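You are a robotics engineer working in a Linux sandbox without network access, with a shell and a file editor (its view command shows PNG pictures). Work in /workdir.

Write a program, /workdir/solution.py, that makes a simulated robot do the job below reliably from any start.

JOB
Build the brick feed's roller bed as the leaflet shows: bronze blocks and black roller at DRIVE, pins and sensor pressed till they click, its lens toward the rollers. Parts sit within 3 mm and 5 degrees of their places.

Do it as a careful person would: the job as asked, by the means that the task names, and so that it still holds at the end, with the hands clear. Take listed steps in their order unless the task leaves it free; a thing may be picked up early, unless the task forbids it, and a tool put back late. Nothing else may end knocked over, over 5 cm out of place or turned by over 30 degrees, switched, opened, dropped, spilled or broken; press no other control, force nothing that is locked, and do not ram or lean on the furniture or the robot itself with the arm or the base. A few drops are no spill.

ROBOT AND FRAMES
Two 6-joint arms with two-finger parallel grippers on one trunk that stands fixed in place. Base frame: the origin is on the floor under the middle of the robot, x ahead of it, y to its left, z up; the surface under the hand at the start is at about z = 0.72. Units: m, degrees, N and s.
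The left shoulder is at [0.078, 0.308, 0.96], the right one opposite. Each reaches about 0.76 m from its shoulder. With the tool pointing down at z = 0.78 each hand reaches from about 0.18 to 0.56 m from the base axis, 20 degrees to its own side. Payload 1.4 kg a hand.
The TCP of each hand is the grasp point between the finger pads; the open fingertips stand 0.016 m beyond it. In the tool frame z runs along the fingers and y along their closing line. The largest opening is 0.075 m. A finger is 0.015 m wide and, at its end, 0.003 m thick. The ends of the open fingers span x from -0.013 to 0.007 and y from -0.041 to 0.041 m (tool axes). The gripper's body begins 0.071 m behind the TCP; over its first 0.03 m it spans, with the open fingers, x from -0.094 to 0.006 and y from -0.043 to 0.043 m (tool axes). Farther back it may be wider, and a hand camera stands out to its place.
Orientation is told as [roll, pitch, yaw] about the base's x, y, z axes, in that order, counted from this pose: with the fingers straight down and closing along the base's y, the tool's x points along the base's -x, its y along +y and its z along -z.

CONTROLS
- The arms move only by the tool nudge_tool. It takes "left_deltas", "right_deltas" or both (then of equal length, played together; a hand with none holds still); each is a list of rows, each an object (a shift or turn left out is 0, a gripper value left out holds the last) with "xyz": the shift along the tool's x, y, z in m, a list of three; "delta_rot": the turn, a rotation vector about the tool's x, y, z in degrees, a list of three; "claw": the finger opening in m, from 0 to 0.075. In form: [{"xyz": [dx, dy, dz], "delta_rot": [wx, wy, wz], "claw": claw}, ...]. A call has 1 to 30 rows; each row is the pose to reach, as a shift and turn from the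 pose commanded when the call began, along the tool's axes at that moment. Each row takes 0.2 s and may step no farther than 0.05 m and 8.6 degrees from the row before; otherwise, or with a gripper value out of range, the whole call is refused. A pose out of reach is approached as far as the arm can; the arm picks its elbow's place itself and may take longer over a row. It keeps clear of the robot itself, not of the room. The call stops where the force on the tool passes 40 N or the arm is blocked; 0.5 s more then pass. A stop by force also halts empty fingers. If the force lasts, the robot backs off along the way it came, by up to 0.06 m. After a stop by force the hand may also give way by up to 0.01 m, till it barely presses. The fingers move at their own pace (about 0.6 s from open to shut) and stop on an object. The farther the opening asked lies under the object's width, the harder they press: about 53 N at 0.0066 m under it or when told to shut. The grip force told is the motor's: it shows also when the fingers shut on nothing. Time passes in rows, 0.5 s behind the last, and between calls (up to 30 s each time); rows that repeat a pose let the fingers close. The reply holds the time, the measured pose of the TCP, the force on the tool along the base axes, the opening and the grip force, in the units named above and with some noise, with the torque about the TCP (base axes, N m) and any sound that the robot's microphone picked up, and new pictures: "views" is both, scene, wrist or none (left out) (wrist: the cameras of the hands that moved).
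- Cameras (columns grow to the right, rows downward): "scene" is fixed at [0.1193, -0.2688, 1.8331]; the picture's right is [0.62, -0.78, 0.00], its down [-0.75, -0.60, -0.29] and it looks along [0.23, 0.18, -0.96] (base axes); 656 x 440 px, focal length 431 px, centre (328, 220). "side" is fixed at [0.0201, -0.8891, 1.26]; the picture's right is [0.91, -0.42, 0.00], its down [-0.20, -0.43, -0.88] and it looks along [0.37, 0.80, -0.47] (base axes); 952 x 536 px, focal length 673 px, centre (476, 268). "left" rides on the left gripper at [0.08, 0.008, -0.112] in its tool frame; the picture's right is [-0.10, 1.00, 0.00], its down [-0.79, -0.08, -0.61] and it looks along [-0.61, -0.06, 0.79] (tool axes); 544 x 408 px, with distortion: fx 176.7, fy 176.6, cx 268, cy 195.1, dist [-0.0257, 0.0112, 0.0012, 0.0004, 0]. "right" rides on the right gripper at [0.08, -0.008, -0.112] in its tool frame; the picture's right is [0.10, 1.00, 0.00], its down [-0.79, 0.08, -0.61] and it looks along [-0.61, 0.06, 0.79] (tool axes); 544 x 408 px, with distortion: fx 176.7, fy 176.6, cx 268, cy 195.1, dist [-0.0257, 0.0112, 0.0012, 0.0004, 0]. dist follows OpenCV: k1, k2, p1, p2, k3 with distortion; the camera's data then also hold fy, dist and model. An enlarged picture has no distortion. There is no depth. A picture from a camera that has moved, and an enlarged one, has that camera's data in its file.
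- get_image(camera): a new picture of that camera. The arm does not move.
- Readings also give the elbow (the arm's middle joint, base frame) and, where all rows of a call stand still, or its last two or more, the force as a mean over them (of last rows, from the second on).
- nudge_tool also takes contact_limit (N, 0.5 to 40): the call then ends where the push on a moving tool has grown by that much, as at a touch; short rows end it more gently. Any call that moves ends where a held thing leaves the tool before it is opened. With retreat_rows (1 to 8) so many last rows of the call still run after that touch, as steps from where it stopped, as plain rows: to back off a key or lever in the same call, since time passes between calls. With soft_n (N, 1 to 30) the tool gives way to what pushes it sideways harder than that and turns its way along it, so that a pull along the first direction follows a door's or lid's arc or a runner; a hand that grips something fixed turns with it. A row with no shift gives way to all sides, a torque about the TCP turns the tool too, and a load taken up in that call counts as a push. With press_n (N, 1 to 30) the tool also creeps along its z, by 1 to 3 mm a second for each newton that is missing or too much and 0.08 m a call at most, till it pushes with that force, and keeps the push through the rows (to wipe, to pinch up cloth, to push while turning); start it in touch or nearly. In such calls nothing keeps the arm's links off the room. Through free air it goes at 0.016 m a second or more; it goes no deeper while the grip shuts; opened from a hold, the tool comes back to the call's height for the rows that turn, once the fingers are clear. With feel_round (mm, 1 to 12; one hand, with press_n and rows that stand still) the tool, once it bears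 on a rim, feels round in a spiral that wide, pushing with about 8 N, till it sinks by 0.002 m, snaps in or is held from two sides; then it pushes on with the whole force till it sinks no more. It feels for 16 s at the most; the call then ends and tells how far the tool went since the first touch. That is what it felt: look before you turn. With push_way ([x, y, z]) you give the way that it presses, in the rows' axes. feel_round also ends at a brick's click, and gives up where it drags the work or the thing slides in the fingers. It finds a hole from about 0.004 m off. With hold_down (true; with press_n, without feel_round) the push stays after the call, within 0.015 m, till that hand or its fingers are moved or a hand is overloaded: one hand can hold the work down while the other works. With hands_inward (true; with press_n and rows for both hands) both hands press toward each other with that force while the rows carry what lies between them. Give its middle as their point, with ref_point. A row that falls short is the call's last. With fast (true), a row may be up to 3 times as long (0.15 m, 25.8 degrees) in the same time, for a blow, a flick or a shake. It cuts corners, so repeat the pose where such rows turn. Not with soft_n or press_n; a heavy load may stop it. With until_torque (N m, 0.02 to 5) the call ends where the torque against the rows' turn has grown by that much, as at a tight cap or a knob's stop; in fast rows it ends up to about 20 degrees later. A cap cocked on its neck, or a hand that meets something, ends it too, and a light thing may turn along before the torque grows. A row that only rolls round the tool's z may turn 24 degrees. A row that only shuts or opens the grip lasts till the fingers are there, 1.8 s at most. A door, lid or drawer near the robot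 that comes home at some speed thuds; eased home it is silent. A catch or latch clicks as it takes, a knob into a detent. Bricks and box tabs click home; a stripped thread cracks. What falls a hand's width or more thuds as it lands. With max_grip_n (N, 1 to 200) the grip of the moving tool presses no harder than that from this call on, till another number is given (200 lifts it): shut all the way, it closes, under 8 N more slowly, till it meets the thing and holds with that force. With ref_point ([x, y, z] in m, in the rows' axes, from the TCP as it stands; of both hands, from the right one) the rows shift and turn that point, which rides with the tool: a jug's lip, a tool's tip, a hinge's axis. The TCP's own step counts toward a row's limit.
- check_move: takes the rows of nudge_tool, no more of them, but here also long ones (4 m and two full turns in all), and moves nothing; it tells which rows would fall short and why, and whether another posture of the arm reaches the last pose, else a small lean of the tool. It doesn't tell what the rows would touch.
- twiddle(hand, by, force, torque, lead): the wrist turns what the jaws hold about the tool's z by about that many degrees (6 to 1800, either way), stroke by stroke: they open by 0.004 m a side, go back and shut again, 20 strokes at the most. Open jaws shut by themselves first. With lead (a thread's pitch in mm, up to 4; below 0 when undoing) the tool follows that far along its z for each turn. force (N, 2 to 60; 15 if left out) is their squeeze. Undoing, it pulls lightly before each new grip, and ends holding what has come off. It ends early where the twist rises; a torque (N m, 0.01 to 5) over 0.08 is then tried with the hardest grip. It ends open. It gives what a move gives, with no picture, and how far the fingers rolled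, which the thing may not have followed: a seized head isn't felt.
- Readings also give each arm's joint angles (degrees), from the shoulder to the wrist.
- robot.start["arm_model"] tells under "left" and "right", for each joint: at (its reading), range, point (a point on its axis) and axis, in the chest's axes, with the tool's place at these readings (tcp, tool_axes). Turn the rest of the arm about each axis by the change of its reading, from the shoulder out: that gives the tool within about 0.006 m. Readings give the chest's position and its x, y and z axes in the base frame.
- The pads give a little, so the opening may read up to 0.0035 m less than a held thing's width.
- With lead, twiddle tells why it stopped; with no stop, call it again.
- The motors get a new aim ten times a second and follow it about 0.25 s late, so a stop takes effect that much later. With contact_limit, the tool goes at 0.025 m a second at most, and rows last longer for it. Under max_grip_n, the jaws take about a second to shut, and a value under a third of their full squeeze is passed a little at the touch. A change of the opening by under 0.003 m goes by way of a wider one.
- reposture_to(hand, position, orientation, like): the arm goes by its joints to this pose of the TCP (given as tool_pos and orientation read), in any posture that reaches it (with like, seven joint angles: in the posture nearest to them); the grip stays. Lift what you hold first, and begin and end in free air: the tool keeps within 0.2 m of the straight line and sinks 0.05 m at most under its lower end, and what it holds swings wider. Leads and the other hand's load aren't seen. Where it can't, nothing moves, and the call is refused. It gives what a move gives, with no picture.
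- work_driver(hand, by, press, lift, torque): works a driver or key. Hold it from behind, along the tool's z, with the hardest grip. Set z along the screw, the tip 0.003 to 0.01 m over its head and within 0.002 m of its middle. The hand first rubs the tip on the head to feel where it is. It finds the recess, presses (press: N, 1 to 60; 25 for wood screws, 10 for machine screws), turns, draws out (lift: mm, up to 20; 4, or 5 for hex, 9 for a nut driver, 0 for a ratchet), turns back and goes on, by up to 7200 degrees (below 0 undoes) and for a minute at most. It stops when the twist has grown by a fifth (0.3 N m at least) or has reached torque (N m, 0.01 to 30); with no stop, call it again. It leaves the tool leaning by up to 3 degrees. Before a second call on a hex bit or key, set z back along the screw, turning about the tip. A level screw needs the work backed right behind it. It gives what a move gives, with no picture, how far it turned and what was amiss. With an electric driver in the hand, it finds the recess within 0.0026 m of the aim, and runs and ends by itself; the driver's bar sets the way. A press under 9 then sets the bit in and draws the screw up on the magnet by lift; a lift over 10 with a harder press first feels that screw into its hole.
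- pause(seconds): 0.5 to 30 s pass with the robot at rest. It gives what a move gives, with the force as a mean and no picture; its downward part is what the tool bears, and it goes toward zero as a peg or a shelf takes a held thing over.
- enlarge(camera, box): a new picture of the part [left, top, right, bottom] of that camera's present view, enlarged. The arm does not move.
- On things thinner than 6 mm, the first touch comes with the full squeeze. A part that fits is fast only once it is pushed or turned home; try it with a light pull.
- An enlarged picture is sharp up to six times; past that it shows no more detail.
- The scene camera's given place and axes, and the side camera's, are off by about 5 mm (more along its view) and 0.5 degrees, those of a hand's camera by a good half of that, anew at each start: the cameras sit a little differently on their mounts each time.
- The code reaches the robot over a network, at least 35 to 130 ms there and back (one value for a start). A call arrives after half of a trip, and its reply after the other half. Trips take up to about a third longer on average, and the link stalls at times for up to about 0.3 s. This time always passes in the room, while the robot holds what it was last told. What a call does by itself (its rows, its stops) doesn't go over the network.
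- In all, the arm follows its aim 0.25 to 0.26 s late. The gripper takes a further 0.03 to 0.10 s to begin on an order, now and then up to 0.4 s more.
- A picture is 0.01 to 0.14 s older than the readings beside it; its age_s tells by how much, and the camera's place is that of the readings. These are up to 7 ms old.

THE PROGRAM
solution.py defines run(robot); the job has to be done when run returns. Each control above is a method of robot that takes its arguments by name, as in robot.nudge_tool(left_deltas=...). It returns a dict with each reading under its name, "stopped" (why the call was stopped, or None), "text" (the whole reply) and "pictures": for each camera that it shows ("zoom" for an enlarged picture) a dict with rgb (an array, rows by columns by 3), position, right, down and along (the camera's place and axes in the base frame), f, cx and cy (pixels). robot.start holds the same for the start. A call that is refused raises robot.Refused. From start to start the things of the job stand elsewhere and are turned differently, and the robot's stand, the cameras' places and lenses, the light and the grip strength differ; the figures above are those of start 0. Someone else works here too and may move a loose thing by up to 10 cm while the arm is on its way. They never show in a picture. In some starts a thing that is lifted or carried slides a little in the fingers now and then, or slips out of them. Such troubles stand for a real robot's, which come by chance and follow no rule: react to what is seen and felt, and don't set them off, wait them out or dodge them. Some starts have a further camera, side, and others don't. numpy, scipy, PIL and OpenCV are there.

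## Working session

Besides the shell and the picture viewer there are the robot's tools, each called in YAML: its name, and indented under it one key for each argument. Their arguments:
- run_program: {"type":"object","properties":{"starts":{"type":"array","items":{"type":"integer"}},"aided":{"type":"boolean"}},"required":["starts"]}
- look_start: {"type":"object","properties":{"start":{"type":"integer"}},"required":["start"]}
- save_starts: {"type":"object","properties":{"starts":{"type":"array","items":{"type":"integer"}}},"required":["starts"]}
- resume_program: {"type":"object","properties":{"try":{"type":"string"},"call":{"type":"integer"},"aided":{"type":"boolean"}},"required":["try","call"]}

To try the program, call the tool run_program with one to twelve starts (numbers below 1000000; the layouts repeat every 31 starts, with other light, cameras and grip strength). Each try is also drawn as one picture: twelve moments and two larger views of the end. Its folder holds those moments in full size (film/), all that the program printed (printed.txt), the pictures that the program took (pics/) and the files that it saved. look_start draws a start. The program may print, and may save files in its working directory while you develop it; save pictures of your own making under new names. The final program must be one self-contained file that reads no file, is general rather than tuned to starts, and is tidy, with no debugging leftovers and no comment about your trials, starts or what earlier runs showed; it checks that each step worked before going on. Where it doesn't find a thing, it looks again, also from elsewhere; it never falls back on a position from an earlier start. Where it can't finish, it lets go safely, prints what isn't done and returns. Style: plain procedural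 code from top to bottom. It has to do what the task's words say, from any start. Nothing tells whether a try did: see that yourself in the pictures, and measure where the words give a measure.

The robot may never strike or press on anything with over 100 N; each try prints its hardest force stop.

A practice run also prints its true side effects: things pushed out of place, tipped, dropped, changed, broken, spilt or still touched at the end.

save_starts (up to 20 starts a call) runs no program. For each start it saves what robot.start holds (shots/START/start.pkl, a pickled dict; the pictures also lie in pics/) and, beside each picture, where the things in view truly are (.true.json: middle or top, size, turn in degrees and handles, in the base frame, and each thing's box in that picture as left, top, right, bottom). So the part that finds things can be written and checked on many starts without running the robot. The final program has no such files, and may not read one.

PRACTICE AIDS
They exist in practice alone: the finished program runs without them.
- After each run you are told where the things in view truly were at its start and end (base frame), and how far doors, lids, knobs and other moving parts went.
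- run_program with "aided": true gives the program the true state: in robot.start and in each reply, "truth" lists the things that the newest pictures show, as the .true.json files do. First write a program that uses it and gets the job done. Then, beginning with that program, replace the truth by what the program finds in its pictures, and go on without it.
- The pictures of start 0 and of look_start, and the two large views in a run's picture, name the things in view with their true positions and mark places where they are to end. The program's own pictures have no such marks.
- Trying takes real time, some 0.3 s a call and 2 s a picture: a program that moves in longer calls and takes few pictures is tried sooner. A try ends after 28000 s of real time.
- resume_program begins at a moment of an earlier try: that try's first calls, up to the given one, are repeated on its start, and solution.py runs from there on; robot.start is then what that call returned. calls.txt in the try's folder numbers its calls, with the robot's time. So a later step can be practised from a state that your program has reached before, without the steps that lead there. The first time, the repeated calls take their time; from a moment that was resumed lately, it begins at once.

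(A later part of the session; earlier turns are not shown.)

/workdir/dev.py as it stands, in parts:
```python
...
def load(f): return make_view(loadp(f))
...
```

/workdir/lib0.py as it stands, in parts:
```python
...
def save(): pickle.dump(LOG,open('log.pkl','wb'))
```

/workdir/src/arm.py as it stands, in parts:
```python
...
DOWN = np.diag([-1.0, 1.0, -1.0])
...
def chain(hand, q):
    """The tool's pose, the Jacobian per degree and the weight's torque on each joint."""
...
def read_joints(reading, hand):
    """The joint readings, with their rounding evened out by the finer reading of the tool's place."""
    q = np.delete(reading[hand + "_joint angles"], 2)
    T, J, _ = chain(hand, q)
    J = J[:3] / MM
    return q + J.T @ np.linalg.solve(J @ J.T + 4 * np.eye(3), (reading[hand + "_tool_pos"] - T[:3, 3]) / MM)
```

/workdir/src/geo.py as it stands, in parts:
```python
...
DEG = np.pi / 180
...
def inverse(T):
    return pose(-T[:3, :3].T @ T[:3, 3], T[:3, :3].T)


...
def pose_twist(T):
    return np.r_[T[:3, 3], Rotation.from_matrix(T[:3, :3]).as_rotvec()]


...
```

```bash
cd /workdir; cat > fs.py <<'E'
import pickle,sys,numpy as np
np.set_printoptions(suppress=True,precision=1,linewidth=200)
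raw=pickle.load(open('runs/%s/raw.pkl'%sys.argv[1],'rb'))[0]
for c,name,k,r,a in raw:
    if r.get('stopped') and 'left the tool' not in r['stopped']:
        h=k.get('hand') or ('left' if 'left_deltas' in k else 'right')
        rows=k[h+'_deltas']
        print(c,h,len(rows),{x:y for x,y in k.items() if 'deltas' not in x},'q',np.delete(r[h+'_joint angles'],2),'aim before',a[h][0],'pos',np.array(r[h+'_tool_pos'])*1000,r['stopped'][:75])
E
python fs.py 025_start41; python fs.py 025_start48; for s in 31 32 33 34 37 39 40 45 47 50; do echo $s; python fs.py 022_start$s; done; for s in 35 36 38 42 43 44 46 49; do echo $s; python fs.py 025_start$s; done
```

```text
395 right 18 {} q [21.  73.2 34.1 50.7 64.8 26.3] aim before [23.  67.5 44.6 50.2 71.5 26. ] pos [559.1 -13.3 804.9] stopped in row 18 (right hand): the force on the tool passed its limit at 4
400 right 29 {} q [20.3 71.9 33.5 64.3 62.3 26.7] aim before [20.8 71.6 32.  60.2 63.8 26.3] pos [516.8 -29.7 819.4] stopped in row 8 (right hand): the arm was blocked; the commanded pose is n
402 right 11 {'contact_limit': 30} q [20.1 73.8 35.4 65.6 62.2 27. ] aim before [20.3 71.2 31.5 64.1 61.8 26.8] pos [501.2 -37.3 795.4] stopped in row 9 (right hand): the force on the tool changed by as much as 
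714 right 30 {} q [38.2 67.4 30.5 65.7 86.8  0.4] aim before [ 54.5  68.7  39.8  44.1 111.1  52.6] pos [478.6  41.6 844.2] stopped in row 20 (right hand): the arm was blocked; the commanded pose is 
716 right 12 {'contact_limit': 30} q [38.3 67.2 33.7 66.1 86.4  0.5] aim before [38.1 67.1 28.5 65.8 86.7  0.3] pos [466.4  34.7 830.7] stopped in row 8 (right hand): the force on the tool changed by as much as 
719 right 24 {} q [41.5 68.5 32.4 66.8 94.4 13. ] aim before [38.2 66.9 31.7 66.2 86.4  0.4] pos [456.3  47.4 825.3] stopped in row 8 (right hand): the force on the tool passed its limit at 40
721 right 13 {'contact_limit': 30} q [41.5 69.8 29.8 69.3 94.4 12.9] aim before [41.4 68.2 30.4 66.9 94.3 13. ] pos [453.8  44.7 825.2] stopped in row 10 (right hand): the force on the tool changed by as much as
724 right 20 {} q [ 46.5  70.4  32.3  69.2 101.7  28.4] aim before [41.4 69.5 27.8 69.5 94.3 12.8] pos [424.8  65.9 808.7] stopped in row 8 (right hand): the force on the tool passed its limit at 40
726 right 12 {'contact_limit': 30} q [ 46.6  70.2  31.1  68.6 101.7  28.3] aim before [ 46.4  70.1  30.3  69.3 101.6  28.4] pos [430.2  72.2 816.4] stopped in row 9 (right hand): the force on the tool passed its limit at 40
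882 left 5 {} q [ 12.1  57.   84.5 -10.5  40.5 -31.3] aim before [ 12.1  60.   86.4  -4.1  44.  -31.3] pos [590.7  72.7 789.9] stopped in row 5 (left hand): the arm was blocked; the commanded pose is no
1031 right 19 {'contact_limit': 30} q [ 25.5  70.2  31.7  54.2 101.4  24.3] aim before [ 25.4  62.5  38.5  41.4 101.4  24.4] pos [591.3 -63.1 821.6] stopped in row 19 (right hand): the force on the tool changed by as much as
554 right 10 {} q [21.2 40.1 98.4  9.3 92.8 10.8] aim before [21.1 35.3 97.6 12.6 92.5 10.8] pos [ 515.7 -123.5  791.1] stopped in row 4 (right hand): the force on the tool passed its limit at 46
559 right 18 {} q [21.3 40.2 97.  10.8 93.3 11. ] aim before [21.2 37.  96.4 14.4 92.7 10.9] pos [ 518.8 -122.4  795.6] stopped in row 4 (right hand): the force on the tool passed its limit at 44
825 left 5 {} q [ 18.8  54.3  80.9  -4.6  46.9 -29.7] aim before [ 18.7  57.5  83.    1.8  50.3 -29.7] pos [581.9  19.2 816.2] stopped in row 5 (left hand): the arm was blocked; the commanded pose is no
1039 left 5 {} q [ 60.3  61.7  66.   -3.7 115.2  20.4] aim before [ 60.   65.7  68.2   4.  113.   20.3] pos [ 432.  -237.9  819.7] stopped in row 5 (left hand): the arm was blocked; the commanded pose is no
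31
581 left 5 {} q [ 27.3  59.3  76.3  -9.   69.8 -16.1] aim before [ 27.4  62.8  78.1  -0.9  72.  -16.4] pos [593.2 -27.4 788.1] stopped in row 5 (left hand): the arm was blocked; the commanded pose is no
617 right 5 {} q [ -9.2  43.9 120.4 -51.2  52.5 -17.7] aim before [ -9.   47.8 123.2 -37.9  55.7 -17.6] pos [ 575.4 -291.5  808.3] stopped in row 5 (right hand): the arm was blocked (hand on something outsi
715 right 5 {} q [ -6.3  19.7 152.6 -49.3  66.9 -16.9] aim before [ -6.6  22.4 154.8 -37.4  68.9 -16.8] pos [ 436.5 -287.9  812.1] stopped in row 5 (right hand): the arm was blocked; the commanded pose is n
32
664 right 5 {} q [ 13.6  40.2 114.4 -37.   75.3  -5.5] aim before [ 13.6  43.5 116.3 -28.3  76.4  -5.7] pos [ 574.6 -136.6  817.7] stopped in row 5 (right hand): the arm was blocked; the commanded pose is n
814 right 5 {} q [ 53.1  44.  112.8 -43.5 109.9  12.4] aim before [ 53.   47.4 114.7 -35.  108.4  12.4] pos [429.9 113.2 816.6] stopped in row 5 (right hand): the arm was blocked; the commanded pose is n
33
649 left 5 {} q [ 13.6  59.2  73.   -3.4  51.1 -29.3] aim before [ 13.6  62.7  74.9   3.5  53.8 -29.1] pos [635.5  70.  809.3] stopped in row 5 (left hand): the arm was blocked; the commanded pose is no
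712 right 5 {} q [ 10.   45.1 102.2 -28.4  82.2  -6.2] aim before [ 10.   48.3 104.1 -18.9  82.8  -6.1] pos [ 626.2 -182.   817.8] stopped in row 5 (right hand): the arm was blocked; the commanded pose is n
34
550 right 5 {} q [  5.7  43.4 121.3 -54.4  66.4 -11.3] aim before [  5.6  46.4 123.1 -45.6  67.3 -11. ] pos [ 575.9 -189.4  810.9] stopped in row 5 (right hand): the arm was blocked; the commanded pose is n
669 right 5 {} q [ 27.9  52.5  80.9  -3.1 109.6  17.5] aim before [ 28.   55.9  82.5   4.1 108.   17.4] pos [611.8 -56.9 812.7] stopped in row 5 (right hand): the arm was blocked; the commanded pose is n
37
580 right 5 {} q [ 10.2  48.6 105.3 -40.4  82.4 -10. ] aim before [ 10.1  52.  107.1 -31.3  83.1  -9.9] pos [ 630.4 -182.4  805.2] stopped in row 5 (right hand): the arm was blocked; the commanded pose is n
714 left 5 {} q [ 15.5  58.   76.3  -7.1  60.5 -20.2] aim before [ 15.5  61.3  78.8  -0.3  62.9 -20.2] pos [635.4  69.6 801.8] stopped in row 5 (left hand): the arm was blocked; the commanded pose is no
39
623 right 5 {} q [  0.   41.4 110.2 -25.2  64.8 -12.2] aim before [  0.   44.1 111.8 -17.6  66.9 -12.3] pos [ 582.2 -237.3  800.8] stopped in row 5 (right hand): the arm was blocked; the commanded pose is n
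40
45
47
626 right 5 {} q [ -6.8  23.4 152.7 -54.3  84.2  -5.2] aim before [ -6.8  25.  154.  -45.2  84.6  -5.5] pos [ 440.9 -332.5  798.3] stopped in row 5 (right hand): the arm was blocked; the commanded pose is n
50
576 right 5 {} q [ 14.   43.3 104.8 -21.9  76.9  -5.6] aim before [ 14.1  45.6 106.7 -13.7  78.   -5.6] pos [ 582.7 -135.6  800.4] stopped in row 5 (right hand): the arm was blocked; the commanded pose is n
35
627 right 5 {} q [  0.3  48.8 101.8 -33.2  63.3 -19.7] aim before [  0.4  52.  103.8 -25.3  65.  -19.5] pos [ 635.4 -235.2  807.7] stopped in row 5 (right hand): the arm was blocked; the commanded pose is n
704 left 5 {} q [25.1 57.8 69.9  0.3 84.2 -0.3] aim before [25.1 61.7 71.6  8.3 85.1 -0.5] pos [628.8  15.  816.7] stopped in row 5 (left hand): the arm was blocked; the commanded pose is no
719 left 5 {} q [25.2 60.7 58.9 11.7 84.5 -1.1] aim before [25.3 64.3 60.1 19.2 84.9 -1.1] pos [636.4  12.2 829.8] stopped in row 5 (left hand): the arm was blocked (hand on something outsid
36
599 right 5 {} q [ -5.   47.8 110.1 -46.8  65.6 -10.3] aim before [ -5.   51.1 111.9 -37.7  66.8 -10.4] pos [ 624.3 -287.8  810.5] stopped in row 5 (right hand): the arm was blocked; the commanded pose is n
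771 left 5 {} q [ 30.6  58.8  79.4 -25.   89.7   2. ] aim before [ 30.6  63.   81.3 -15.4  90.1   1.9] pos [624.  -36.6 818.2] stopped in row 5 (left hand): the arm was blocked; the commanded pose is no
790 left 5 {} q [30.3 68.1 43.8 17.8 89.5  2.2] aim before [30.2 71.7 45.2 26.1 89.5  2.1] pos [637.8 -41.8 835.4] stopped in row 5 (left hand): the arm was blocked (hand on something outsid
38
823 right 5 {} q [-14.6  47.8 115.1 -48.   49.2 -17.9] aim before [-14.5  52.4 117.5 -36.5  52.5 -18. ] pos [ 584.5 -335.3  794.5] stopped in row 5 (right hand): the arm was blocked (hand on something outsi
42
1175 left 5 {} q [ 21.8  51.1  89.9 -22.4  83.   -7.6] aim before [ 21.7  54.7  92.1 -14.3  83.8  -7.5] pos [626.6  58.2 819.9] stopped in row 5 (left hand): the arm was blocked; the commanded pose is no
1210 right 5 {} q [-4.6 88.3 26.6 53.1 32.5 99.7] aim before [-5.  96.6 21.  60.9 43.4 98.8] pos [ 636.1 -182.   796.6] stopped in row 5 (right hand): the arm was blocked; the commanded pose is n
43
44
693 left 5 {} q [ 25.5  58.4  77.4  -9.7  60.9 -16.8] aim before [ 25.4  61.8  79.6  -2.7  63.  -17.2] pos [585.9 -28.3 797.3] stopped in row 5 (left hand): the arm was blocked (hand on something outsid
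46
49
```

```bash
cd /workdir; sed -n 329,352p runs/025_start41/log.txt | cut -c1-220; echo; sed -n 574,600p runs/025_start41/log.txt | cut -c1-220;  echo; sed -n 412,445p runs/025_start48/log.txt | cut -c1-200
```

```text
376 TAKE right 2.54 lean 11.39 cant 11.33 open 42.00 q [ 23.3  64.4  57.4  61.1  81.3 -54.6]
378   see roller 0.87 [-0.4  0.8 -1.  -0.2  0.1  0.1]
381 grasp miss [-0.9 -0.5 -0.5 -0.2  0.1  0.1]
382   > nudge_tool r {'max_grip_n': 50} F [3.3 0.3 0.3] w 35.30 g 53.90  
384   see roller 0.78 [-0.   0.5  0.7  0.1  0.1 -0.1]
384 in hand [-0.   0.5  0.7  0.1  0.1 -0.1]
384 PUT right 0.59 [ 0.  30.  50.7 10.  -5.   0.4] q [22.9 67.4 46.7 47.8 71.9 25.7]
386   see frame 0.88 [ 6.4  3.3  1.8  0.2 -0.9 -0.5]
388   see frame 0.85 [ 1.4  0.5 -0.4 -0.1 -0.2 -0.1]
389   see roller 0.84 [-0.4 -0.5 -0.1 -0.5  0.  -0.1]
389 in hand [-0.4 -0.5 -0.1 -0.5  0.  -0.1]
391 hover [0. 0. 0.] [ 3.7  0.1 30.9] F [ 4.4  2.4 -2.6] turn [ 0.2 -0.1 -0.2]
392 push 23 [0. 0. 0.] -> [ 1.5 -0.2 20.3] F [ 0.2  0.4 -2.2]
393 push 20.33 [-0.7  0.  -0.3] -> [-1.1  0.4 19. ] F [ 4.8  1.2 -2.6]
394 push 15.50 [-0.4  0.  -1. ] -> [-0.8 -0.4 10.2] F [-3.2 -1.2 -1.6]
395   > nudge_tool r {} F [ 4.6  2.1 -1.2] w 35.30 g 54.10 STOP stops so far: 1, the hardest at 40 N | stopped in row 18 (right hand): the force on the tool passed its limit at 40 N (the readings are from after the stop)
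395 MISHAP stopped in row 18 (right hand): the force on the tool passed its limit at 40 N (the readings are from after the stop); the commanded pose is now the measured one
397   > nudge_tool r {'contact_limit': 30} F [-20.7  -7.5  -2.9] w 35.30 g 53.70  stops so far: 1, the hardest at 40 N
399   see roller 0.77 [ 1.6 -0.2  1.   0.1  2.2  1.1]
399 in hand [ 1.7 -0.1  1.   0.1  2.2  1.1]
400   > nudge_tool r {} F [ 1.5  0.6 -0.4] w 35.30 g 53.70 STOP stops so far: 2, the hardest at 40 N | stopped in row 8 (right hand): the arm was blocked; the commanded pose is now the measured one
400 MISHAP stopped in row 8 (right hand): the arm was blocked; the commanded pose is now the measured one
402   > nudge_tool r {'contact_limit': 30} F [3.9 0.8 1.4] w 35.30 g 53.70 STOP stops so far: 2, the hardest at 40 N | stopped in row 9 (right hand): the force on the tool changed by as much as was asked; the commanded p
404   see roller 0.78 [ 2.1 -0.9  4.7  0.2  9.3  3.9]

703 TAKE right 1.31 lean 29.61 cant 1.69 open 25.90 q [ 54.7  73.1  41.2  39.2 110.9  52.4]
705   see bar 1.00 [ 1.6 -1.2  0.3  0.4 -0.1 -0.2]
710 grasp miss [-0.7 -0.4  1.3 -0.2  0.1 -0.1]
711   > nudge_tool r {'max_grip_n': 50} F [0.2 0.7 2.4] w 15.70 g 53.70  stops so far: 2, the hardest at 40 N
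713   see bar 0.96 [ 0.3  0.7  1.3 -0.1 -0.4  0.7]
713 in hand [ 0.2  0.7  1.3 -0.1 -0.4  0.7]
713 PUT right 0.35 [70.  0. 62.  0.  0. 90.] q [ 13.7  67.   42.1  57.1  59.8 -71.3]
714   > nudge_tool r {} F [-3.  -2.1 -0.5] w 15.70 g 54.30 STOP stops so far: 3, the hardest at 40 N | stopped in row 20 (right hand): the arm was blocked; the commanded pose is now the measured one
714 MISHAP stopped in row 20 (right hand): the arm was blocked; the commanded pose is now the measured one
716   > nudge_tool r {'contact_limit': 30} F [3.6 4.3 0. ] w 15.70 g 54.30 STOP stops so far: 3, the hardest at 40 N | stopped in row 8 (right hand): the force on the tool changed by as much as was asked; the commanded p
718   see bar 0.98 [ 3.1  1.5  8.8  5.2 -6.  -0.9]
718 in hand [ 2.1  0.6  9.1  5.2 -6.  -0.9]
719   > nudge_tool r {} F [ 3.5  3.2 -0.9] w 15.70 g 54.30 STOP stops so far: 4, the hardest at 40 N | stopped in row 8 (right hand): the force on the tool passed its limit at 40 N (the readings are from after the stop);
719 MISHAP stopped in row 8 (right hand): the force on the tool passed its limit at 40 N (the readings are from after the stop); the commanded pose is now the measured one
721   > nudge_tool r {'contact_limit': 30} F [ 0.4 -0.7  0.1] w 15.60 g 54.00 STOP stops so far: 4, the hardest at 40 N | stopped in row 10 (right hand): the force on the tool changed by as much as was asked; the command
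723   see bar 0.83 [ 1.   2.   6.2  4.2 -6.6  1.5]
723 in hand [ 0.2  1.6  6.4  4.2 -6.6  1.5]
724   > nudge_tool r {} F [ 2.5  2.3 -0.9] w 15.60 g 53.60 STOP stops so far: 5, the hardest at 40 N | stopped in row 8 (right hand): the force on the tool passed its limit at 40 N (the readings are from after the stop);
724 MISHAP stopped in row 8 (right hand): the force on the tool passed its limit at 40 N (the readings are from after the stop); the commanded pose is now the measured one
726   > nudge_tool r {'contact_limit': 30} F [3.9 3.3 1.4] w 15.60 g 54.10 STOP stops so far: 6, the hardest at 40 N | stopped in row 9 (right hand): the force on the tool passed its limit at 40 N (the readings are from 
728   see bar 0.81 [-0.5 -0.5 -3.5 -0.   0.4  0. ]
728 in hand [-0.5 -0.5 -3.5 -0.   0.4  0. ]
730   see bar 0.88 [ 1.8 -2.4 -5.  -0.9  1.6  0.1]
730 in hand [ 1.7 -2.5 -5.  -0.9  1.6  0.1]
732 set down [ 4.3  2.9  7.8  1.3 -0.9 -0. ]
734   > nudge_tool r {'max_grip_n': 200} F [ 0.9  0.4 -0.7] w 24.80 g 0.10  stops so far: 6, the hardest at 40 N
757 plan bar 0 1.39 [519.9 165.1 732.2]

542 plan steel roller 0 0.33 [ 522.9 -122.8  784.1]
544   see roller 0.87 [-0.  -0.9 -7.3  4.7 -1.2 -0. ]
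544 TAKE right 0.44 lean 32.55 cant 3.15 open 52.40 q [21.3 40.6 99.5  7.  93.5 10.3]
546   see roller 0.86 [ 0.2 -0.1 -0.8  0.7 -0.1 -0.1]
550 grasp miss [-0.1  0.1  1.5 -0.1 -0.1  0.1]
551   > nudge_tool r {'max_grip_n': 50} F [-0.2  0.   1.8] w 35.10 g 45.80  
553   see roller 0.82 [-0.6 -0.1 -0.5  0.6  0.5  0.1]
553 in hand [-0.6 -0.1 -0.5  0.6  0.5  0.1]
553 PUT right 0.26 [  0.  -30.   50.7   0.   -5.   -0. ] q [ 22.7  40.1 102.8   3.6 104.2  19. ]
554   > nudge_tool r {} F [  5.7   1.2 -10. ] w 35.00 g 45.50 STOP stops so far: 1, the hardest at 46 N | stopped in row 4 (right hand): the force on the tool passed its limit at 46 N (the readings ar
554 MISHAP stopped in row 4 (right hand): the force on the tool passed its limit at 46 N (the readings are from after the stop); the commanded pose is now the measured one
556   > nudge_tool r {'contact_limit': 30} F [ 15.    4.9 -32.6] w 35.00 g 45.90  stops so far: 1, the hardest at 46 N
558   see roller 0.80 [ 0.9 -0.2 -1.8  0.7 -1.6 -0.1]
558 in hand [ 0.9 -0.2 -1.8  0.7 -1.6 -0.1]
559   > nudge_tool r {} F [ 0.6  0.3 -1.6] w 35.00 g 45.80 STOP stops so far: 2, the hardest at 46 N | stopped in row 4 (right hand): the force on the tool passed its limit at 44 N (the readings are f
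559 MISHAP stopped in row 4 (right hand): the force on the tool passed its limit at 44 N (the readings are from after the stop); the commanded pose is now the measured one
561   > nudge_tool r {'contact_limit': 30} F [-0.9 -0.7 -3. ] w 34.80 g 45.90  stops so far: 2, the hardest at 46 N
563   see roller 0.82 [-0.4  0.1 -0.2  0.6 -3.  -0.2]
563 in hand [-0.4  0.1 -0.2  0.6 -3.  -0.2]
565   see roller 0.87 [ 0.   0.3  0.1  0.1 -0.1  0.1]
565 in hand [ 0.   0.3  0.2  0.1 -0.1  0.1]
567 set down [ 0.5  1.6  2.9  0.3 -0.1 -0.2]
569   > nudge_tool r {'max_grip_n': 200} F [-0.5  0.4 -1.3] w 44.00 g 0.00  stops so far: 2, the hardest at 46 N
588 plan steel roller 0 0.21 [ 502.3 -333.6  745.5]
590   see roller 0.81 [ 1.5  3.6  1.3 -0.3 -0.5 -0.1]
590 TAKE right 0.31 lean 0.60 cant 0.48 open 48.50 q [-9.5 48.8 88.2 42.1 90.6 98.3]
592   see roller 0.87 [-0.3  0.8 -0.6  0.  -1.5  0. ]
594 grasp miss [-1.5  0.3 -0.1  0.1  0.3 -0. ]
595   > nudge_tool r {'max_grip_n': 50} F [-1.3 -1.   1.6] w 35.70 g 45.90  stops so far: 2, the hardest at 46 N
597   see roller 0.84 [-0.9 -0.1  0.6 -0.  -0.   0.1]
597 in hand [-0.9 -0.1  0.6 -0.  -0.   0.1]
597 PUT right 0.21 [  0.  -30.   50.7  -7.9  -0.  179.8] q [20.1 53.4 72.4 39.8 96.1 19.6]
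599   see frame 0.88 [-0.7  0.9 -1.6 -0.3  0.   0.1]
601   see frame 0.86 [ 0.8 -1.3 -0.1  0.1 -0.  -0.2]
```

```bash
cd /workdir; cat > fs2.py <<'E'
import pickle,sys,glob,numpy as np
np.set_printoptions(suppress=True,precision=1,linewidth=200)
for d in sorted(glob.glob('runs/02[25]_start*'))+sorted(glob.glob('runs/01[5-9]_start*')):
    try: raw=pickle.load(open(d+'/raw.pkl','rb'))[0]
    except Exception as e: continue
    out={}
    for c,name,k,r,a in raw:
        h=k.get('hand') or ('left' if 'left_deltas' in k else 'right')
        q=np.delete(r[h+'_joint angles'],2)
        if q[2]<38: out.setdefault(h,[]).append((q[2],np.linalg.norm(r[h+'_force']),bool(r.get('stopped'))))
    print(d[5:],{h:(len(v),'min %.0f'%min(x[0] for x in v),'Fmax %.0f'%max(x[1] for x in v),'stops',sum(x[2] for x in v)) for h,v in out.items()})
E
python fs2.py; grep -n "^39[3-9]\|^40[0-4]\|^71[3-9]" runs/025_start41/calls.txt | cut -c1-200; ls runs/025_start41/film
```

```text
022_start31 {'left': (25, 'min 18', 'Fmax 5', 'stops', 0)}
022_start32 {'left': (20, 'min 21', 'Fmax 5', 'stops', 0), 'right': (4, 'min 28', 'Fmax 5', 'stops', 0)}
022_start33 {'left': (4, 'min 32', 'Fmax 3', 'stops', 0), 'right': (18, 'min 29', 'Fmax 5', 'stops', 0)}
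022_start34 {'right': (8, 'min 27', 'Fmax 5', 'stops', 0)}
022_start37 {'left': (11, 'min 16', 'Fmax 4', 'stops', 0)}
022_start39 {'right': (5, 'min 19', 'Fmax 4', 'stops', 0), 'left': (4, 'min 34', 'Fmax 4', 'stops', 0)}
022_start40 {'left': (8, 'min 20', 'Fmax 5', 'stops', 0)}
022_start45 {'left': (17, 'min 19', 'Fmax 5', 'stops', 0), 'right': (1, 'min 27', 'Fmax 5', 'stops', 0)}
022_start47 {'left': (5, 'min 21', 'Fmax 2', 'stops', 0), 'right': (19, 'min 18', 'Fmax 5', 'stops', 0)}
022_start50 {'left': (37, 'min 17', 'Fmax 6', 'stops', 0), 'right': (13, 'min 28', 'Fmax 6', 'stops', 0)}
025_start35 {'left': (7, 'min 34', 'Fmax 4', 'stops', 0), 'right': (5, 'min 25', 'Fmax 5', 'stops', 0)}
025_start36 {'right': (12, 'min 27', 'Fmax 5', 'stops', 0), 'left': (8, 'min 34', 'Fmax 4', 'stops', 0)}
025_start38 {'right': (21, 'min 21', 'Fmax 4', 'stops', 0)}
025_start41 {'left': (4, 'min 17', 'Fmax 4', 'stops', 0), 'right': (24, 'min 28', 'Fmax 37', 'stops', 10)}
025_start42 {'left': (43, 'min 25', 'Fmax 37', 'stops', 0), 'right': (35, 'min 20', 'Fmax 10', 'stops', 1)}
025_start43 {'left': (21, 'min 19', 'Fmax 6', 'stops', 0), 'right': (9, 'min 21', 'Fmax 4', 'stops', 0)}
025_start44 {'right': (13, 'min 24', 'Fmax 19', 'stops', 0), 'left': (6, 'min 32', 'Fmax 3', 'stops', 0)}
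025_start46 {'left': (17, 'min 18', 'Fmax 5', 'stops', 0), 'right': (5, 'min 27', 'Fmax 5', 'stops', 0)}
025_start48 {'left': (10, 'min 21', 'Fmax 5', 'stops', 0), 'right': (4, 'min 18', 'Fmax 2', 'stops', 0)}
025_start49 {'left': (16, 'min 19', 'Fmax 5', 'stops', 0)}
015_start1 {'left': (9, 'min 22', 'Fmax 3', 'stops', 0)}
015_start14 {'left': (4, 'min 19', 'Fmax 3', 'stops', 0), 'right': (21, 'min 25', 'Fmax 6', 'stops', 0)}
015_start16 {'right': (9, 'min 21', 'Fmax 5', 'stops', 0), 'left': (9, 'min 31', 'Fmax 4', 'stops', 0)}
015_start3 {'left': (23, 'min 19', 'Fmax 6', 'stops', 0), 'right': (17, 'min 25', 'Fmax 4', 'stops', 0)}
015_start6 {'left': (5, 'min 22', 'Fmax 2', 'stops', 0)}
015_start9 {'left': (20, 'min 21', 'Fmax 5', 'stops', 0)}
017_start14 {'left': (7, 'min 23', 'Fmax 6', 'stops', 0), 'right': (12, 'min 24', 'Fmax 5', 'stops', 0)}
017_start17 {'right': (5, 'min 31', 'Fmax 5', 'stops', 0)}
017_start19 {'left': (14, 'min 21', 'Fmax 5', 'stops', 0), 'right': (36, 'min 20', 'Fmax 6', 'stops', 0)}
017_start2 {'left': (8, 'min 36', 'Fmax 5', 'stops', 0), 'right': (18, 'min 26', 'Fmax 13', 'stops', 3)}
017_start3 {'left': (32, 'min 33', 'Fmax 6', 'stops', 0), 'right': (13, 'min 25', 'Fmax 6', 'stops', 0)}
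017_start6 {'left': (6, 'min 35', 'Fmax 5', 'stops', 0), 'right': (4, 'min 36', 'Fmax 4', 'stops', 0)}
018_start11 {'left': (6, 'min 31', 'Fmax 4', 'stops', 0)}
018_start12 {'left': (14, 'min 20', 'Fmax 5', 'stops', 0), 'right': (8, 'min 23', 'Fmax 6', 'stops', 0)}
018_start13 {'right': (17, 'min 26', 'Fmax 16', 'stops', 0)}
018_start19 {'left': (20, 'min 15', 'Fmax 4', 'stops', 0), 'right': (21, 'min 19', 'Fmax 5', 'stops', 0)}
018_start2 {'left': (4, 'min 22', 'Fmax 4', 'stops', 0), 'right': (59, 'min 26', 'Fmax 34', 'stops', 0)}
018_start4 {'left': (11, 'min 24', 'Fmax 4', 'stops', 0), 'right': (1, 'min 33', 'Fmax 1', 'stops', 0)}
018_start6 {'left': (5, 'min 23', 'Fmax 4', 'stops', 0)}
018_start7 {'right': (26, 'min 26', 'Fmax 4', 'stops', 0)}
018_start8 {'right': (18, 'min 20', 'Fmax 5', 'stops', 0), 'left': (16, 'min 17', 'Fmax 4', 'stops', 0)}
019_start0 {'right': (5, 'min 22', 'Fmax 4', 'stops', 0), 'left': (18, 'min 20', 'Fmax 4', 'stops', 0)}
019_start1 {'left': (10, 'min 17', 'Fmax 4', 'stops', 0), 'right': (2, 'min 34', 'Fmax 2', 'stops', 0)}
019_start10 {'left': (2, 'min 17', 'Fmax 3', 'stops', 0)}
019_start15 {}
019_start16 {'right': (4, 'min 20', 'Fmax 2', 'stops', 0), 'left': (6, 'min 30', 'Fmax 3', 'stops', 0)}
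019_start18 {'right': (4, 'min 24', 'Fmax 3', 'stops', 0), 'left': (5, 'min 26', 'Fmax 4', 'stops', 0)}
019_start5 {'right': (16, 'min 22', 'Fmax 5', 'stops', 0)}
019_start9 {'left': (5, 'min 20', 'Fmax 3', 'stops', 0)}
393:393 810.4 s nudge_tool
394:394 812.4 s nudge_tool
395:395 816.7 s nudge_tool
396:396 817.5 s reposture_to
397:397 820.0 s nudge_tool
398:398 820.9 s reposture_to
399:399 821.0 s enlarge
400:400 824.4 s nudge_tool
401:401 825.2 s reposture_to
402:402 827.7 s nudge_tool
403:403 828.6 s reposture_to
404:404 828.7 s enlarge
713:713 1383.0 s enlarge
714:714 1388.7 s nudge_tool
715:715 1389.6 s reposture_to
716:716 1392.0 s nudge_tool
717:717 1392.9 s reposture_to
718:718 1393.0 s enlarge
719:719 1396.4 s nudge_tool
00_0s.png
01_76s.png
02_139s.png
03_198s.png
04_286s.png
05_408s.png
06_639s.png
07_951s.png
08_1171s.png
09_1370s.png
10_1703s.png
11_1974s.png
```

```bash
cd /workdir; python - <<'E'
from PIL import Image
a=[Image.open('runs/025_start41/film/'+n).convert('RGB') for n in ('07_951s.png','09_1370s.png')]
print([i.size for i in a])
w=sum(i.width for i in a); im=Image.new('RGB',(w,a[0].height)); x=0
for i in a: im.paste(i,(x,0)); x+=i.width
im.save('x.png')
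E
ls runs/025_start41/pics | grep -v zoom | head; ls shots | head -40; python fs.py 017_start2
```

```text
[(640, 400), (640, 400)]
000_left.json
000_left.png
000_right.json
000_right.png
000_scene.json
000_scene.png
000_side.json
000_side.png
002_left.json
002_left.png
0
1
10
11
12
13
14
15
16
17
18
19
2
3
4
5
6
7
8
9
445 right 8 {} q [ 12.   74.3  28.1  66.8  58.3 -76.7] aim before [ 13.3  71.5  21.6  65.   60.1 -72.2] pos [ 598.1 -133.6  802. ] stopped in row 4 (right hand): the arm was blocked; the commanded pose is n
447 right 12 {'contact_limit': 30} q [ 12.1  73.7  29.   69.2  57.6 -77.5] aim before [ 12.   73.8  28.3  66.3  58.4 -76.8] pos [ 586.3 -133.3  802.5] stopped in row 9 (right hand): the force on the tool changed by as much as 
663 left 5 {} q [ 14.2  59.3  71.7  -0.2  53.3 -30.2] aim before [ 14.1  62.7  73.8   6.6  56.1 -30.1] pos [634.7  70.4 806.2] stopped in row 5 (left hand): the arm was blocked; the commanded pose is no
799 right 5 {} q [-7.1 87.7 33.9 42.4 21.8 99.4] aim before [-7.2 92.9 36.  46.3 33.  98.1] pos [ 633.9 -199.3  803.6] stopped in row 5 (right hand): the arm was blocked; the commanded pose is n
```

View /workdir/x.png

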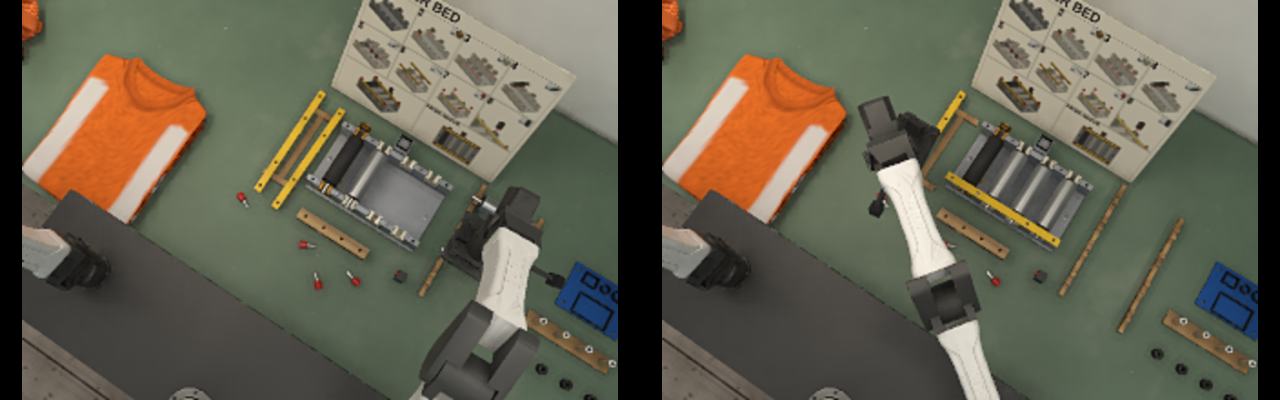

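```bash
cd /workdir; cat > fs3.py <<'E'
import pickle,sys,glob,numpy as np
np.set_printoptions(suppress=True,precision=1,linewidth=200)
for d,hh in (('025_start41','right'),('018_start2','right'),('025_start42','left'),('025_start44','right'),('018_start13','right'),('022_start50','left')):
    raw=pickle.load(open('runs/'+d+'/raw.pkl','rb'))[0]; print(d); rows=[]
    for i,(c,name,k,r,a) in enumerate(raw[:-1]):
        h=k.get('hand') or ('left' if 'left_deltas' in k else 'right')
        q=np.delete(r[h+'_joint angles'],2); aim=raw[i+1][4][h][0]
        if h==hh and (q[2]<33 or np.linalg.norm(r[h+'_force'])>15): rows.append((q[2],c,name[:5],q,aim-q,np.array(r[h+'_force']),bool(r.get('stopped'))))
    rows.sort(key=lambda x:x[0])
    for x in rows[:13]: print('  ',*x[1:])
E
python fs3.py
```

```text
025_start41
   727 repos [ 46.6  71.2  28.3  69.4 101.7  28.4] [-0.1 -1.3  0.8 -0.7 -0.1 -0.2] [ 3.1  3.2 -1.3] False
   715 repos [38.1 68.7 28.5 66.4 86.9  0.4] [-0.  -1.6  0.  -0.6 -0.2 -0.1] [ 4.2  3.6 -1.7] False
   720 repos [41.5 70.5 29.1 68.3 94.4 12.9] [-0.1 -2.3  1.3 -1.4 -0.1  0.1] [ 1.2  0.5 -1. ] False
   722 repos [41.5 69.8 29.3 68.8 94.3 12.9] [-0.1 -0.3 -1.5  0.7  0.  -0.1] [ 0.2 -0.1 -1.6] False
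   721 nudge [41.5 69.8 29.8 69.3 94.4 12.9] [ 0. -0.  0.  0. -0. -0.] [ 0.4 -0.7  0.1] True
   717 repos [38.2 69.  30.2 67.6 86.3  0.4] [-0.  -2.1  1.5 -1.4  0.1  0. ] [ 3.2  3.1 -1. ] False
   714 nudge [38.2 67.4 30.5 65.7 86.8  0.4] [-0.  0.  0. -0.  0. -0.] [-3.  -2.1 -0.5] True
   725 repos [ 46.6  71.2  30.6  69.9 101.7  28.4] [-0.2 -1.1 -0.3 -0.6 -0.1 -0. ] [ 3.6  3.  -0.6] False
   401 repos [20.2 73.9 31.  65.1 62.5 26.8] [ 0.1 -2.7  0.5 -1.  -0.7  0. ] [ 0.5  1.2 -2.8] False
   726 nudge [ 46.6  70.2  31.1  68.6 101.7  28.3] [ 0. -0. -0. -0. -0.  0.] [3.9 3.3 1.4] True
   1031 nudge [ 25.5  70.2  31.7  54.2 101.4  24.3] [ 0. -0. -0. -0. -0.  0.] [ 3.9  2.4 -0.7] True
   398 repos [20.8 74.6 32.1 61.5 64.3 26.3] [-0.  -3.  -0.1 -1.3 -0.5  0. ] [-1.9 -1.  -2.8] False
   724 nudge [ 46.5  70.4  32.3  69.2 101.7  28.4] [ 0.  0.  0. -0. -0.  0.] [ 2.5  2.3 -0.9] True
018_start2
   544 nudge [-5.2 81.9 26.  62.6 39.2 97.6] [ 0.1  2.2 -3.6  1.4  0.8 -0.2] [-6.2  0.6  0.3] False
   553 repos [-5.  80.9 26.9 58.8 40.1 97.4] [-0.  -1.   0.6 -2.6 -0.5  0.5] [ 0.1  0.2 -0.5] False
   555 repos [-4.9 72.2 28.  56.2 40.5 97.7] [ 0.   0.5  1.   0.4  0.1 -0. ] [2.2 0.  0.2] False
   548 nudge [-5.2 82.4 28.6 61.3 39.3 97.6] [ 0.2 -1.6 -7.  -1.6  0.7  0.5] [ 0.3  0.  -0.3] False
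   518 nudge [-6.  81.7 29.  59.1 34.8 96.4] [-0.1  1.4 -1.2  1.2 -0.2 -0.2] [-3.8  0.2  1.6] False
   520 nudge [-6.  84.1 29.3 58.2 35.8 96.3] [ 0.   0.8 -0.9  0.5  0.4 -0.2] [-3.1  0.6  1. ] False
   547 nudge [-5.2 81.2 29.5 61.5 39.3 97.6] [ 0.2 -0.1 -7.9 -1.1  0.4  0.3] [-4.1  0.3  0.5] False
   549 nudge [-5.1 82.9 29.5 60.1 39.3 97.7] [ 0.2 -1.3 -7.5 -1.7  0.6  0.3] [0.4 0.7 0.1] False
   516 nudge [-6.  82.  29.6 59.2 34.8 96.4] [-0.1 -0.6 -1.4  1.1  0.5 -0.5] [ 5.2 -1.1 -0.8] False
   519 nudge [-6.  83.  29.7 58.2 34.2 96.4] [ 0.   1.  -1.1  0.7  0.5 -0.2] [-3.2  1.2  0.6] False
   542 nudge [-5.1 81.1 29.8 58.7 39.5 97.9] [ 0.1  1.   0.9 -0.2  1.4 -0.1] [-1.3 -0.4  2.3] False
   515 nudge [-5.9 81.7 29.9 58.4 34.2 96.7] [ 0.   1.3 -1.6  1.4  0.9 -0.1] [ 1.9 -1.4 -1. ] False
   546 nudge [-5.2 82.7 30.  63.2 39.4 97.6] [ 0.2 -0.2 -8.4 -1.2  0.3  0.4] [-3.4 -0.3  0.2] False
025_start42
   453 repos [  9.8  80.   24.9   8.1 100.1   2.7] [ 0.1  0.7  0.5 -0.1  0.  -0.1] [-6.7  0.9  1.5] False
   446 nudge [  9.8  89.4  25.1   7.4 100.1   2.8] [ 0.1  1.3 -4.1  1.8  0.   0.1] [-0.9  1.   0.1] False
   441 nudge [  9.7  85.9  25.3   9.6 100.    2.7] [ 0.2  0.4  0.1 -0.1  0.1  0.1] [-1.4  0.9  0.4] False
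   451 nudge [  9.8  87.6  25.5   5.9 100.    2.8] [ 0.1 -0.7  0.4  0.4  0.1 -0.2] [-0.1  0.2  0.1] False
   324 repos [  6.2  90.3  25.7   4.2  76.6 -39.8] [-0.1  0.3 -1.2  0.1 -0.2 -0. ] [-1.3 -0.8  0.6] False
   442 nudge [  9.8  84.4  25.8   9.2 100.    2.6] [ 0.2 -0.3  0.4 -0.4  0.1 -0. ] [-3.2  0.2  1.1] False
   323 nudge [  6.1  90.2  26.    3.2  76.5 -39.7] [-0.1  0.4 -1.2  1.5 -0.   0.1] [-2.4 -0.2  0.3] False
   325 nudge [  6.   90.3  26.    3.3  76.6 -39.8] [ 0.1  0.3 -1.5  1.  -0.2 -0. ] [-2.1  0.3  0.2] False
   440 nudge [  9.8  85.2  26.    8.6 100.    2.6] [ 0.2  0.9 -0.5  0.6  0.1  0.2] [-3.3  1.  -0.2] False
   444 nudge [ 9.8 84.2 26.1  8.9 99.9  2.3] [ 0.1  0.1 -1.5  0.8  0.2  0.1] [-2.3  0.2  0.6] False
   450 repos [  9.9  88.8  26.2   7.2 100.1   2.6] [ 0.  -1.9 -0.3 -0.9  0.   0. ] [ 2.8 -1.3 -2.6] False
   322 nudge [  6.1  89.3  26.4   3.5  76.3 -39.5] [-0.1  1.3 -1.6  1.2  0.2 -0.1] [-4.6  0.   1.9] False
   452 nudge [  9.8  81.2  26.7   8.1 100.1   2.7] [ 0.1 -0.8 -0.4  0.3 -0.1  0. ] [-1.1  0.  -0.5] False
025_start44
   111 nudge [ 16.   78.6  24.2  67.9  76.9 106.4] [ 0.1  2.2 -2.7  8.3  1.2 -2.1] [6.8 3.1 0.3] False
   122 repos [ 15.8  67.7  24.7  71.6  76.2 106.7] [ 0.   0.6 -1.8  0.8  0.1 -0. ] [2.  0.6 0.9] False
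   113 nudge [ 15.9  78.3  24.9  66.9  76.6 106.6] [ 0.2 -0.  -0.4  0.3 -0.  -0.2] [4.2 1.2 0.4] False
   114 nudge [ 15.9  78.1  24.9  67.1  76.5 106.4] [ 0.2  0.2 -0.4  0.1  0.1  0. ] [ 1.6  0.5 -0.8] False
   121 nudge [ 15.8  70.6  24.9  74.6  76.  106.7] [ 0.1 -2.6 -3.9 -0.7  0.1  0. ] [-18.2  -4.3  -5.2] False
   120 nudge [ 15.9  73.2  25.   70.7  75.8 106.7] [-0.   0.4 -0.1 -0.6  0.   0. ] [-6.  -2.  -0.4] False
   119 repos [ 15.8  74.1  25.3  70.2  75.6 106.7] [ 0.1 -0.5 -0.4 -0.1  0.2  0. ] [4.2 1.3 0.8] False
   98 nudge [ 16.1  77.3  25.4  66.8  78.  107. ] [-0.1  2.7 -4.4  5.  -0.3 -0.5] [-5.8 -1.1 -0.1] False
   110 nudge [ 16.2  76.2  25.6  67.3  77.5 105.3] [ 0.1  3.9 -4.4  4.8  0.4 -0.6] [-6.8 -2.6  4.1] False
   115 nudge [ 15.8  75.   26.9  71.9  75.5 106.7] [ 0.2 -0.2 -5.6  0.7  0.7 -0.2] [-12.   -3.4  -2.3] False
018_start13
   584 nudge [ -16.3   77.2   26.1   80.8   18.3 -106.7] [-0.3 -1.3  1.8  4.2 -0.   0.2] [-1.8  2.  -1.1] False
   81 nudge [ 14.2  71.   30.2  66.9  71.7 105.2] [-0.  -0.9  0.4 -0.2 -0.2  0.3] [ 4.5  1.1 -0.3] False
   583 nudge [ -16.3   79.    32.3   79.3   18.4 -106. ] [-0.3 -0.3  1.  -0.7 -0.1  0.4] [-1.1  1.  -0.2] False
   572 nudge [ -16.4   77.9   32.7   80.2   18.1 -105.6] [-0.1 -0.1  1.1 -0.9 -0.1  0. ] [ 1.7 -1.1 -0.3] False
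   576 nudge [ -16.4   79.7   32.9   78.3   17.9 -105.5] [-0.2  2.7  1.6 -0.7  6.6 -0. ] [ 2.9 -1.7  8.4] False
   582 nudge [ -16.3   79.1   32.9   78.8   18.5 -105.6] [-0.3 -0.4  0.4 -0.2 -0.2 -0. ] [ 2.7 -0.2 -1.2] False
   578 nudge [ -16.5   79.4   34.2   76.8   18.1 -105.2] [-0.1  5.8  1.6 -0.1 13.4  0.1] [ 3.9 -1.8 15.5] False
022_start50
   251 nudge [ 44.8  83.2  16.6  37.4 123.3  34.6] [ 0.1 -1.1  3.4 -2.3  0.2 -0.2] [-0.3  0.6  0.6] False
   252 nudge [ 44.9  83.   17.   36.9 123.4  34.4] [ 0.  -0.9  3.  -1.8  0.1  0. ] [-0.2  1.   0.6] False
   801 nudge [19.7 75.3 20.4 47.5 78.4 -3.4] [-0.  -1.2  0.6 -0.5 -0.1  0. ] [ 1.8 -1.4  0.2] False
   249 nudge [ 44.8  82.1  20.6  35.  123.4  34.5] [-0.1  0.3  0.4  3.2 -0.6 -0.1] [ 0.   1.1 -0.8] False
   861 nudge [15.1 76.2 21.3 40.6 69.6 10.9] [ 0.1 -0.7 -0.3  0.1 -0.   0.1] [ 0.3  0.7 -1. ] False
   860 nudge [15.2 80.4 21.8 36.4 69.6 10.9] [ 0.   0.7 -0.5  0.3 -0.   0.1] [-3.8  0.4  0.3] False
   253 nudge [ 44.8  75.9  22.4  37.6 123.3  34.4] [ 0.  -0.  -1.4  1.1  0.1 -0.2] [ 1.4 -2.3  0. ] False
   802 repos [19.6 74.8 22.4 46.2 78.4 -3.4] [ 0.1  0.3 -1.4  0.8 -0.   0. ] [ 3.6 -0.5 -0.2] False
   859 repos [15.2 81.3 22.5 36.2 69.6 11. ] [ 0.  -0.2 -1.2  0.5 -0.   0. ] [ 0.7 -1.  -0.6] False
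   856 nudge [15.2 80.8 22.6 36.3 69.6 10.9] [ 0.2  1.8 -1.6  0.5 -0.3 -0.1] [ 0.8 -0.7 -0.6] False
   862 repos [15.1 76.  23.4 39.4 69.6 10.9] [-0.   0.3 -2.4  1.2 -0.1  0.1] [ 1.5 -0.4 -0.5] False
   796 nudge [19.8 76.9 25.9 40.4 78.4 -3.4] [ 0.1 -1.4  1.  -0.6 -0.1 -0.1] [ 4.2 -2.1 -0.7] False
   799 repos [19.7 76.7 27.  39.7 78.4 -3.4] [ 0.  -0.1 -0.8  0.5 -0.   0. ] [ 4.3 -1.1 -0.5] False
```

```bash
cd /workdir; cat src/geo.py src/arm.py > solution.py; cat >> solution.py <<'E'
np.set_printoptions(suppress=True, precision=1, linewidth=200)
def run(robot):
    for hand in ('right','left'):
      print(hand, [(j['at'], j['range']) for j in robot.start['arm_model'][hand]['joints']] if 'joints' in robot.start['arm_model'][hand] else robot.start['arm_model'][hand])
      for q3 in (65, 30):
        q = np.array([25., 55, 50, q3, 90, 0])
        T = chain(hand, q)[0]
        ang = Rotation.from_matrix(T[:3, :3] @ DOWN).as_euler("xyz", degrees=True)
        r = robot.reposture_to(hand=hand, position=T[:3, 3].tolist(), orientation=ang.tolist(), like=np.insert(q, 2, 0).tolist())
        for e in (40, 35, 31, 28, 25, 22, 19):
            n = q.copy(); n[2] = e; n[1] = 55 + (50 - e) * 0.45
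            back = inverse(chain(hand, q)[0]); rows = []
            for f in (0.33, 0.66, 1, 1, 1):
                t = pose_twist(back @ chain(hand, q + (n - q) * f)[0]); rows.append({"xyz": t[:3].tolist(), "delta_rot": (t[3:] / DEG).tolist()})
            r = robot.nudge_tool(**{hand + '_deltas': rows}); q = n
            print(e, q3, 'q', read_joints(r, hand), 'lag', q - read_joints(r, hand), 'F', np.array(r[hand + '_force']), np.array(r[hand+'_ft_torque'])*10, (r['stopped'] or '')[:60], [l for l in r['text'].split('\n') if 'short' in l or 'reach' in l])
            if r['stopped']: break
      q = np.array([-60., 4, 98, 78, 90, 0]); T = chain(hand, q)[0]
      ang = Rotation.from_matrix(T[:3, :3] @ DOWN).as_euler("xyz", degrees=True)
      robot.reposture_to(hand=hand, position=T[:3, 3].tolist(), orientation=ang.tolist(), like=np.insert(q, 2, 0).tolist())
E
```

```text
(no output)
```

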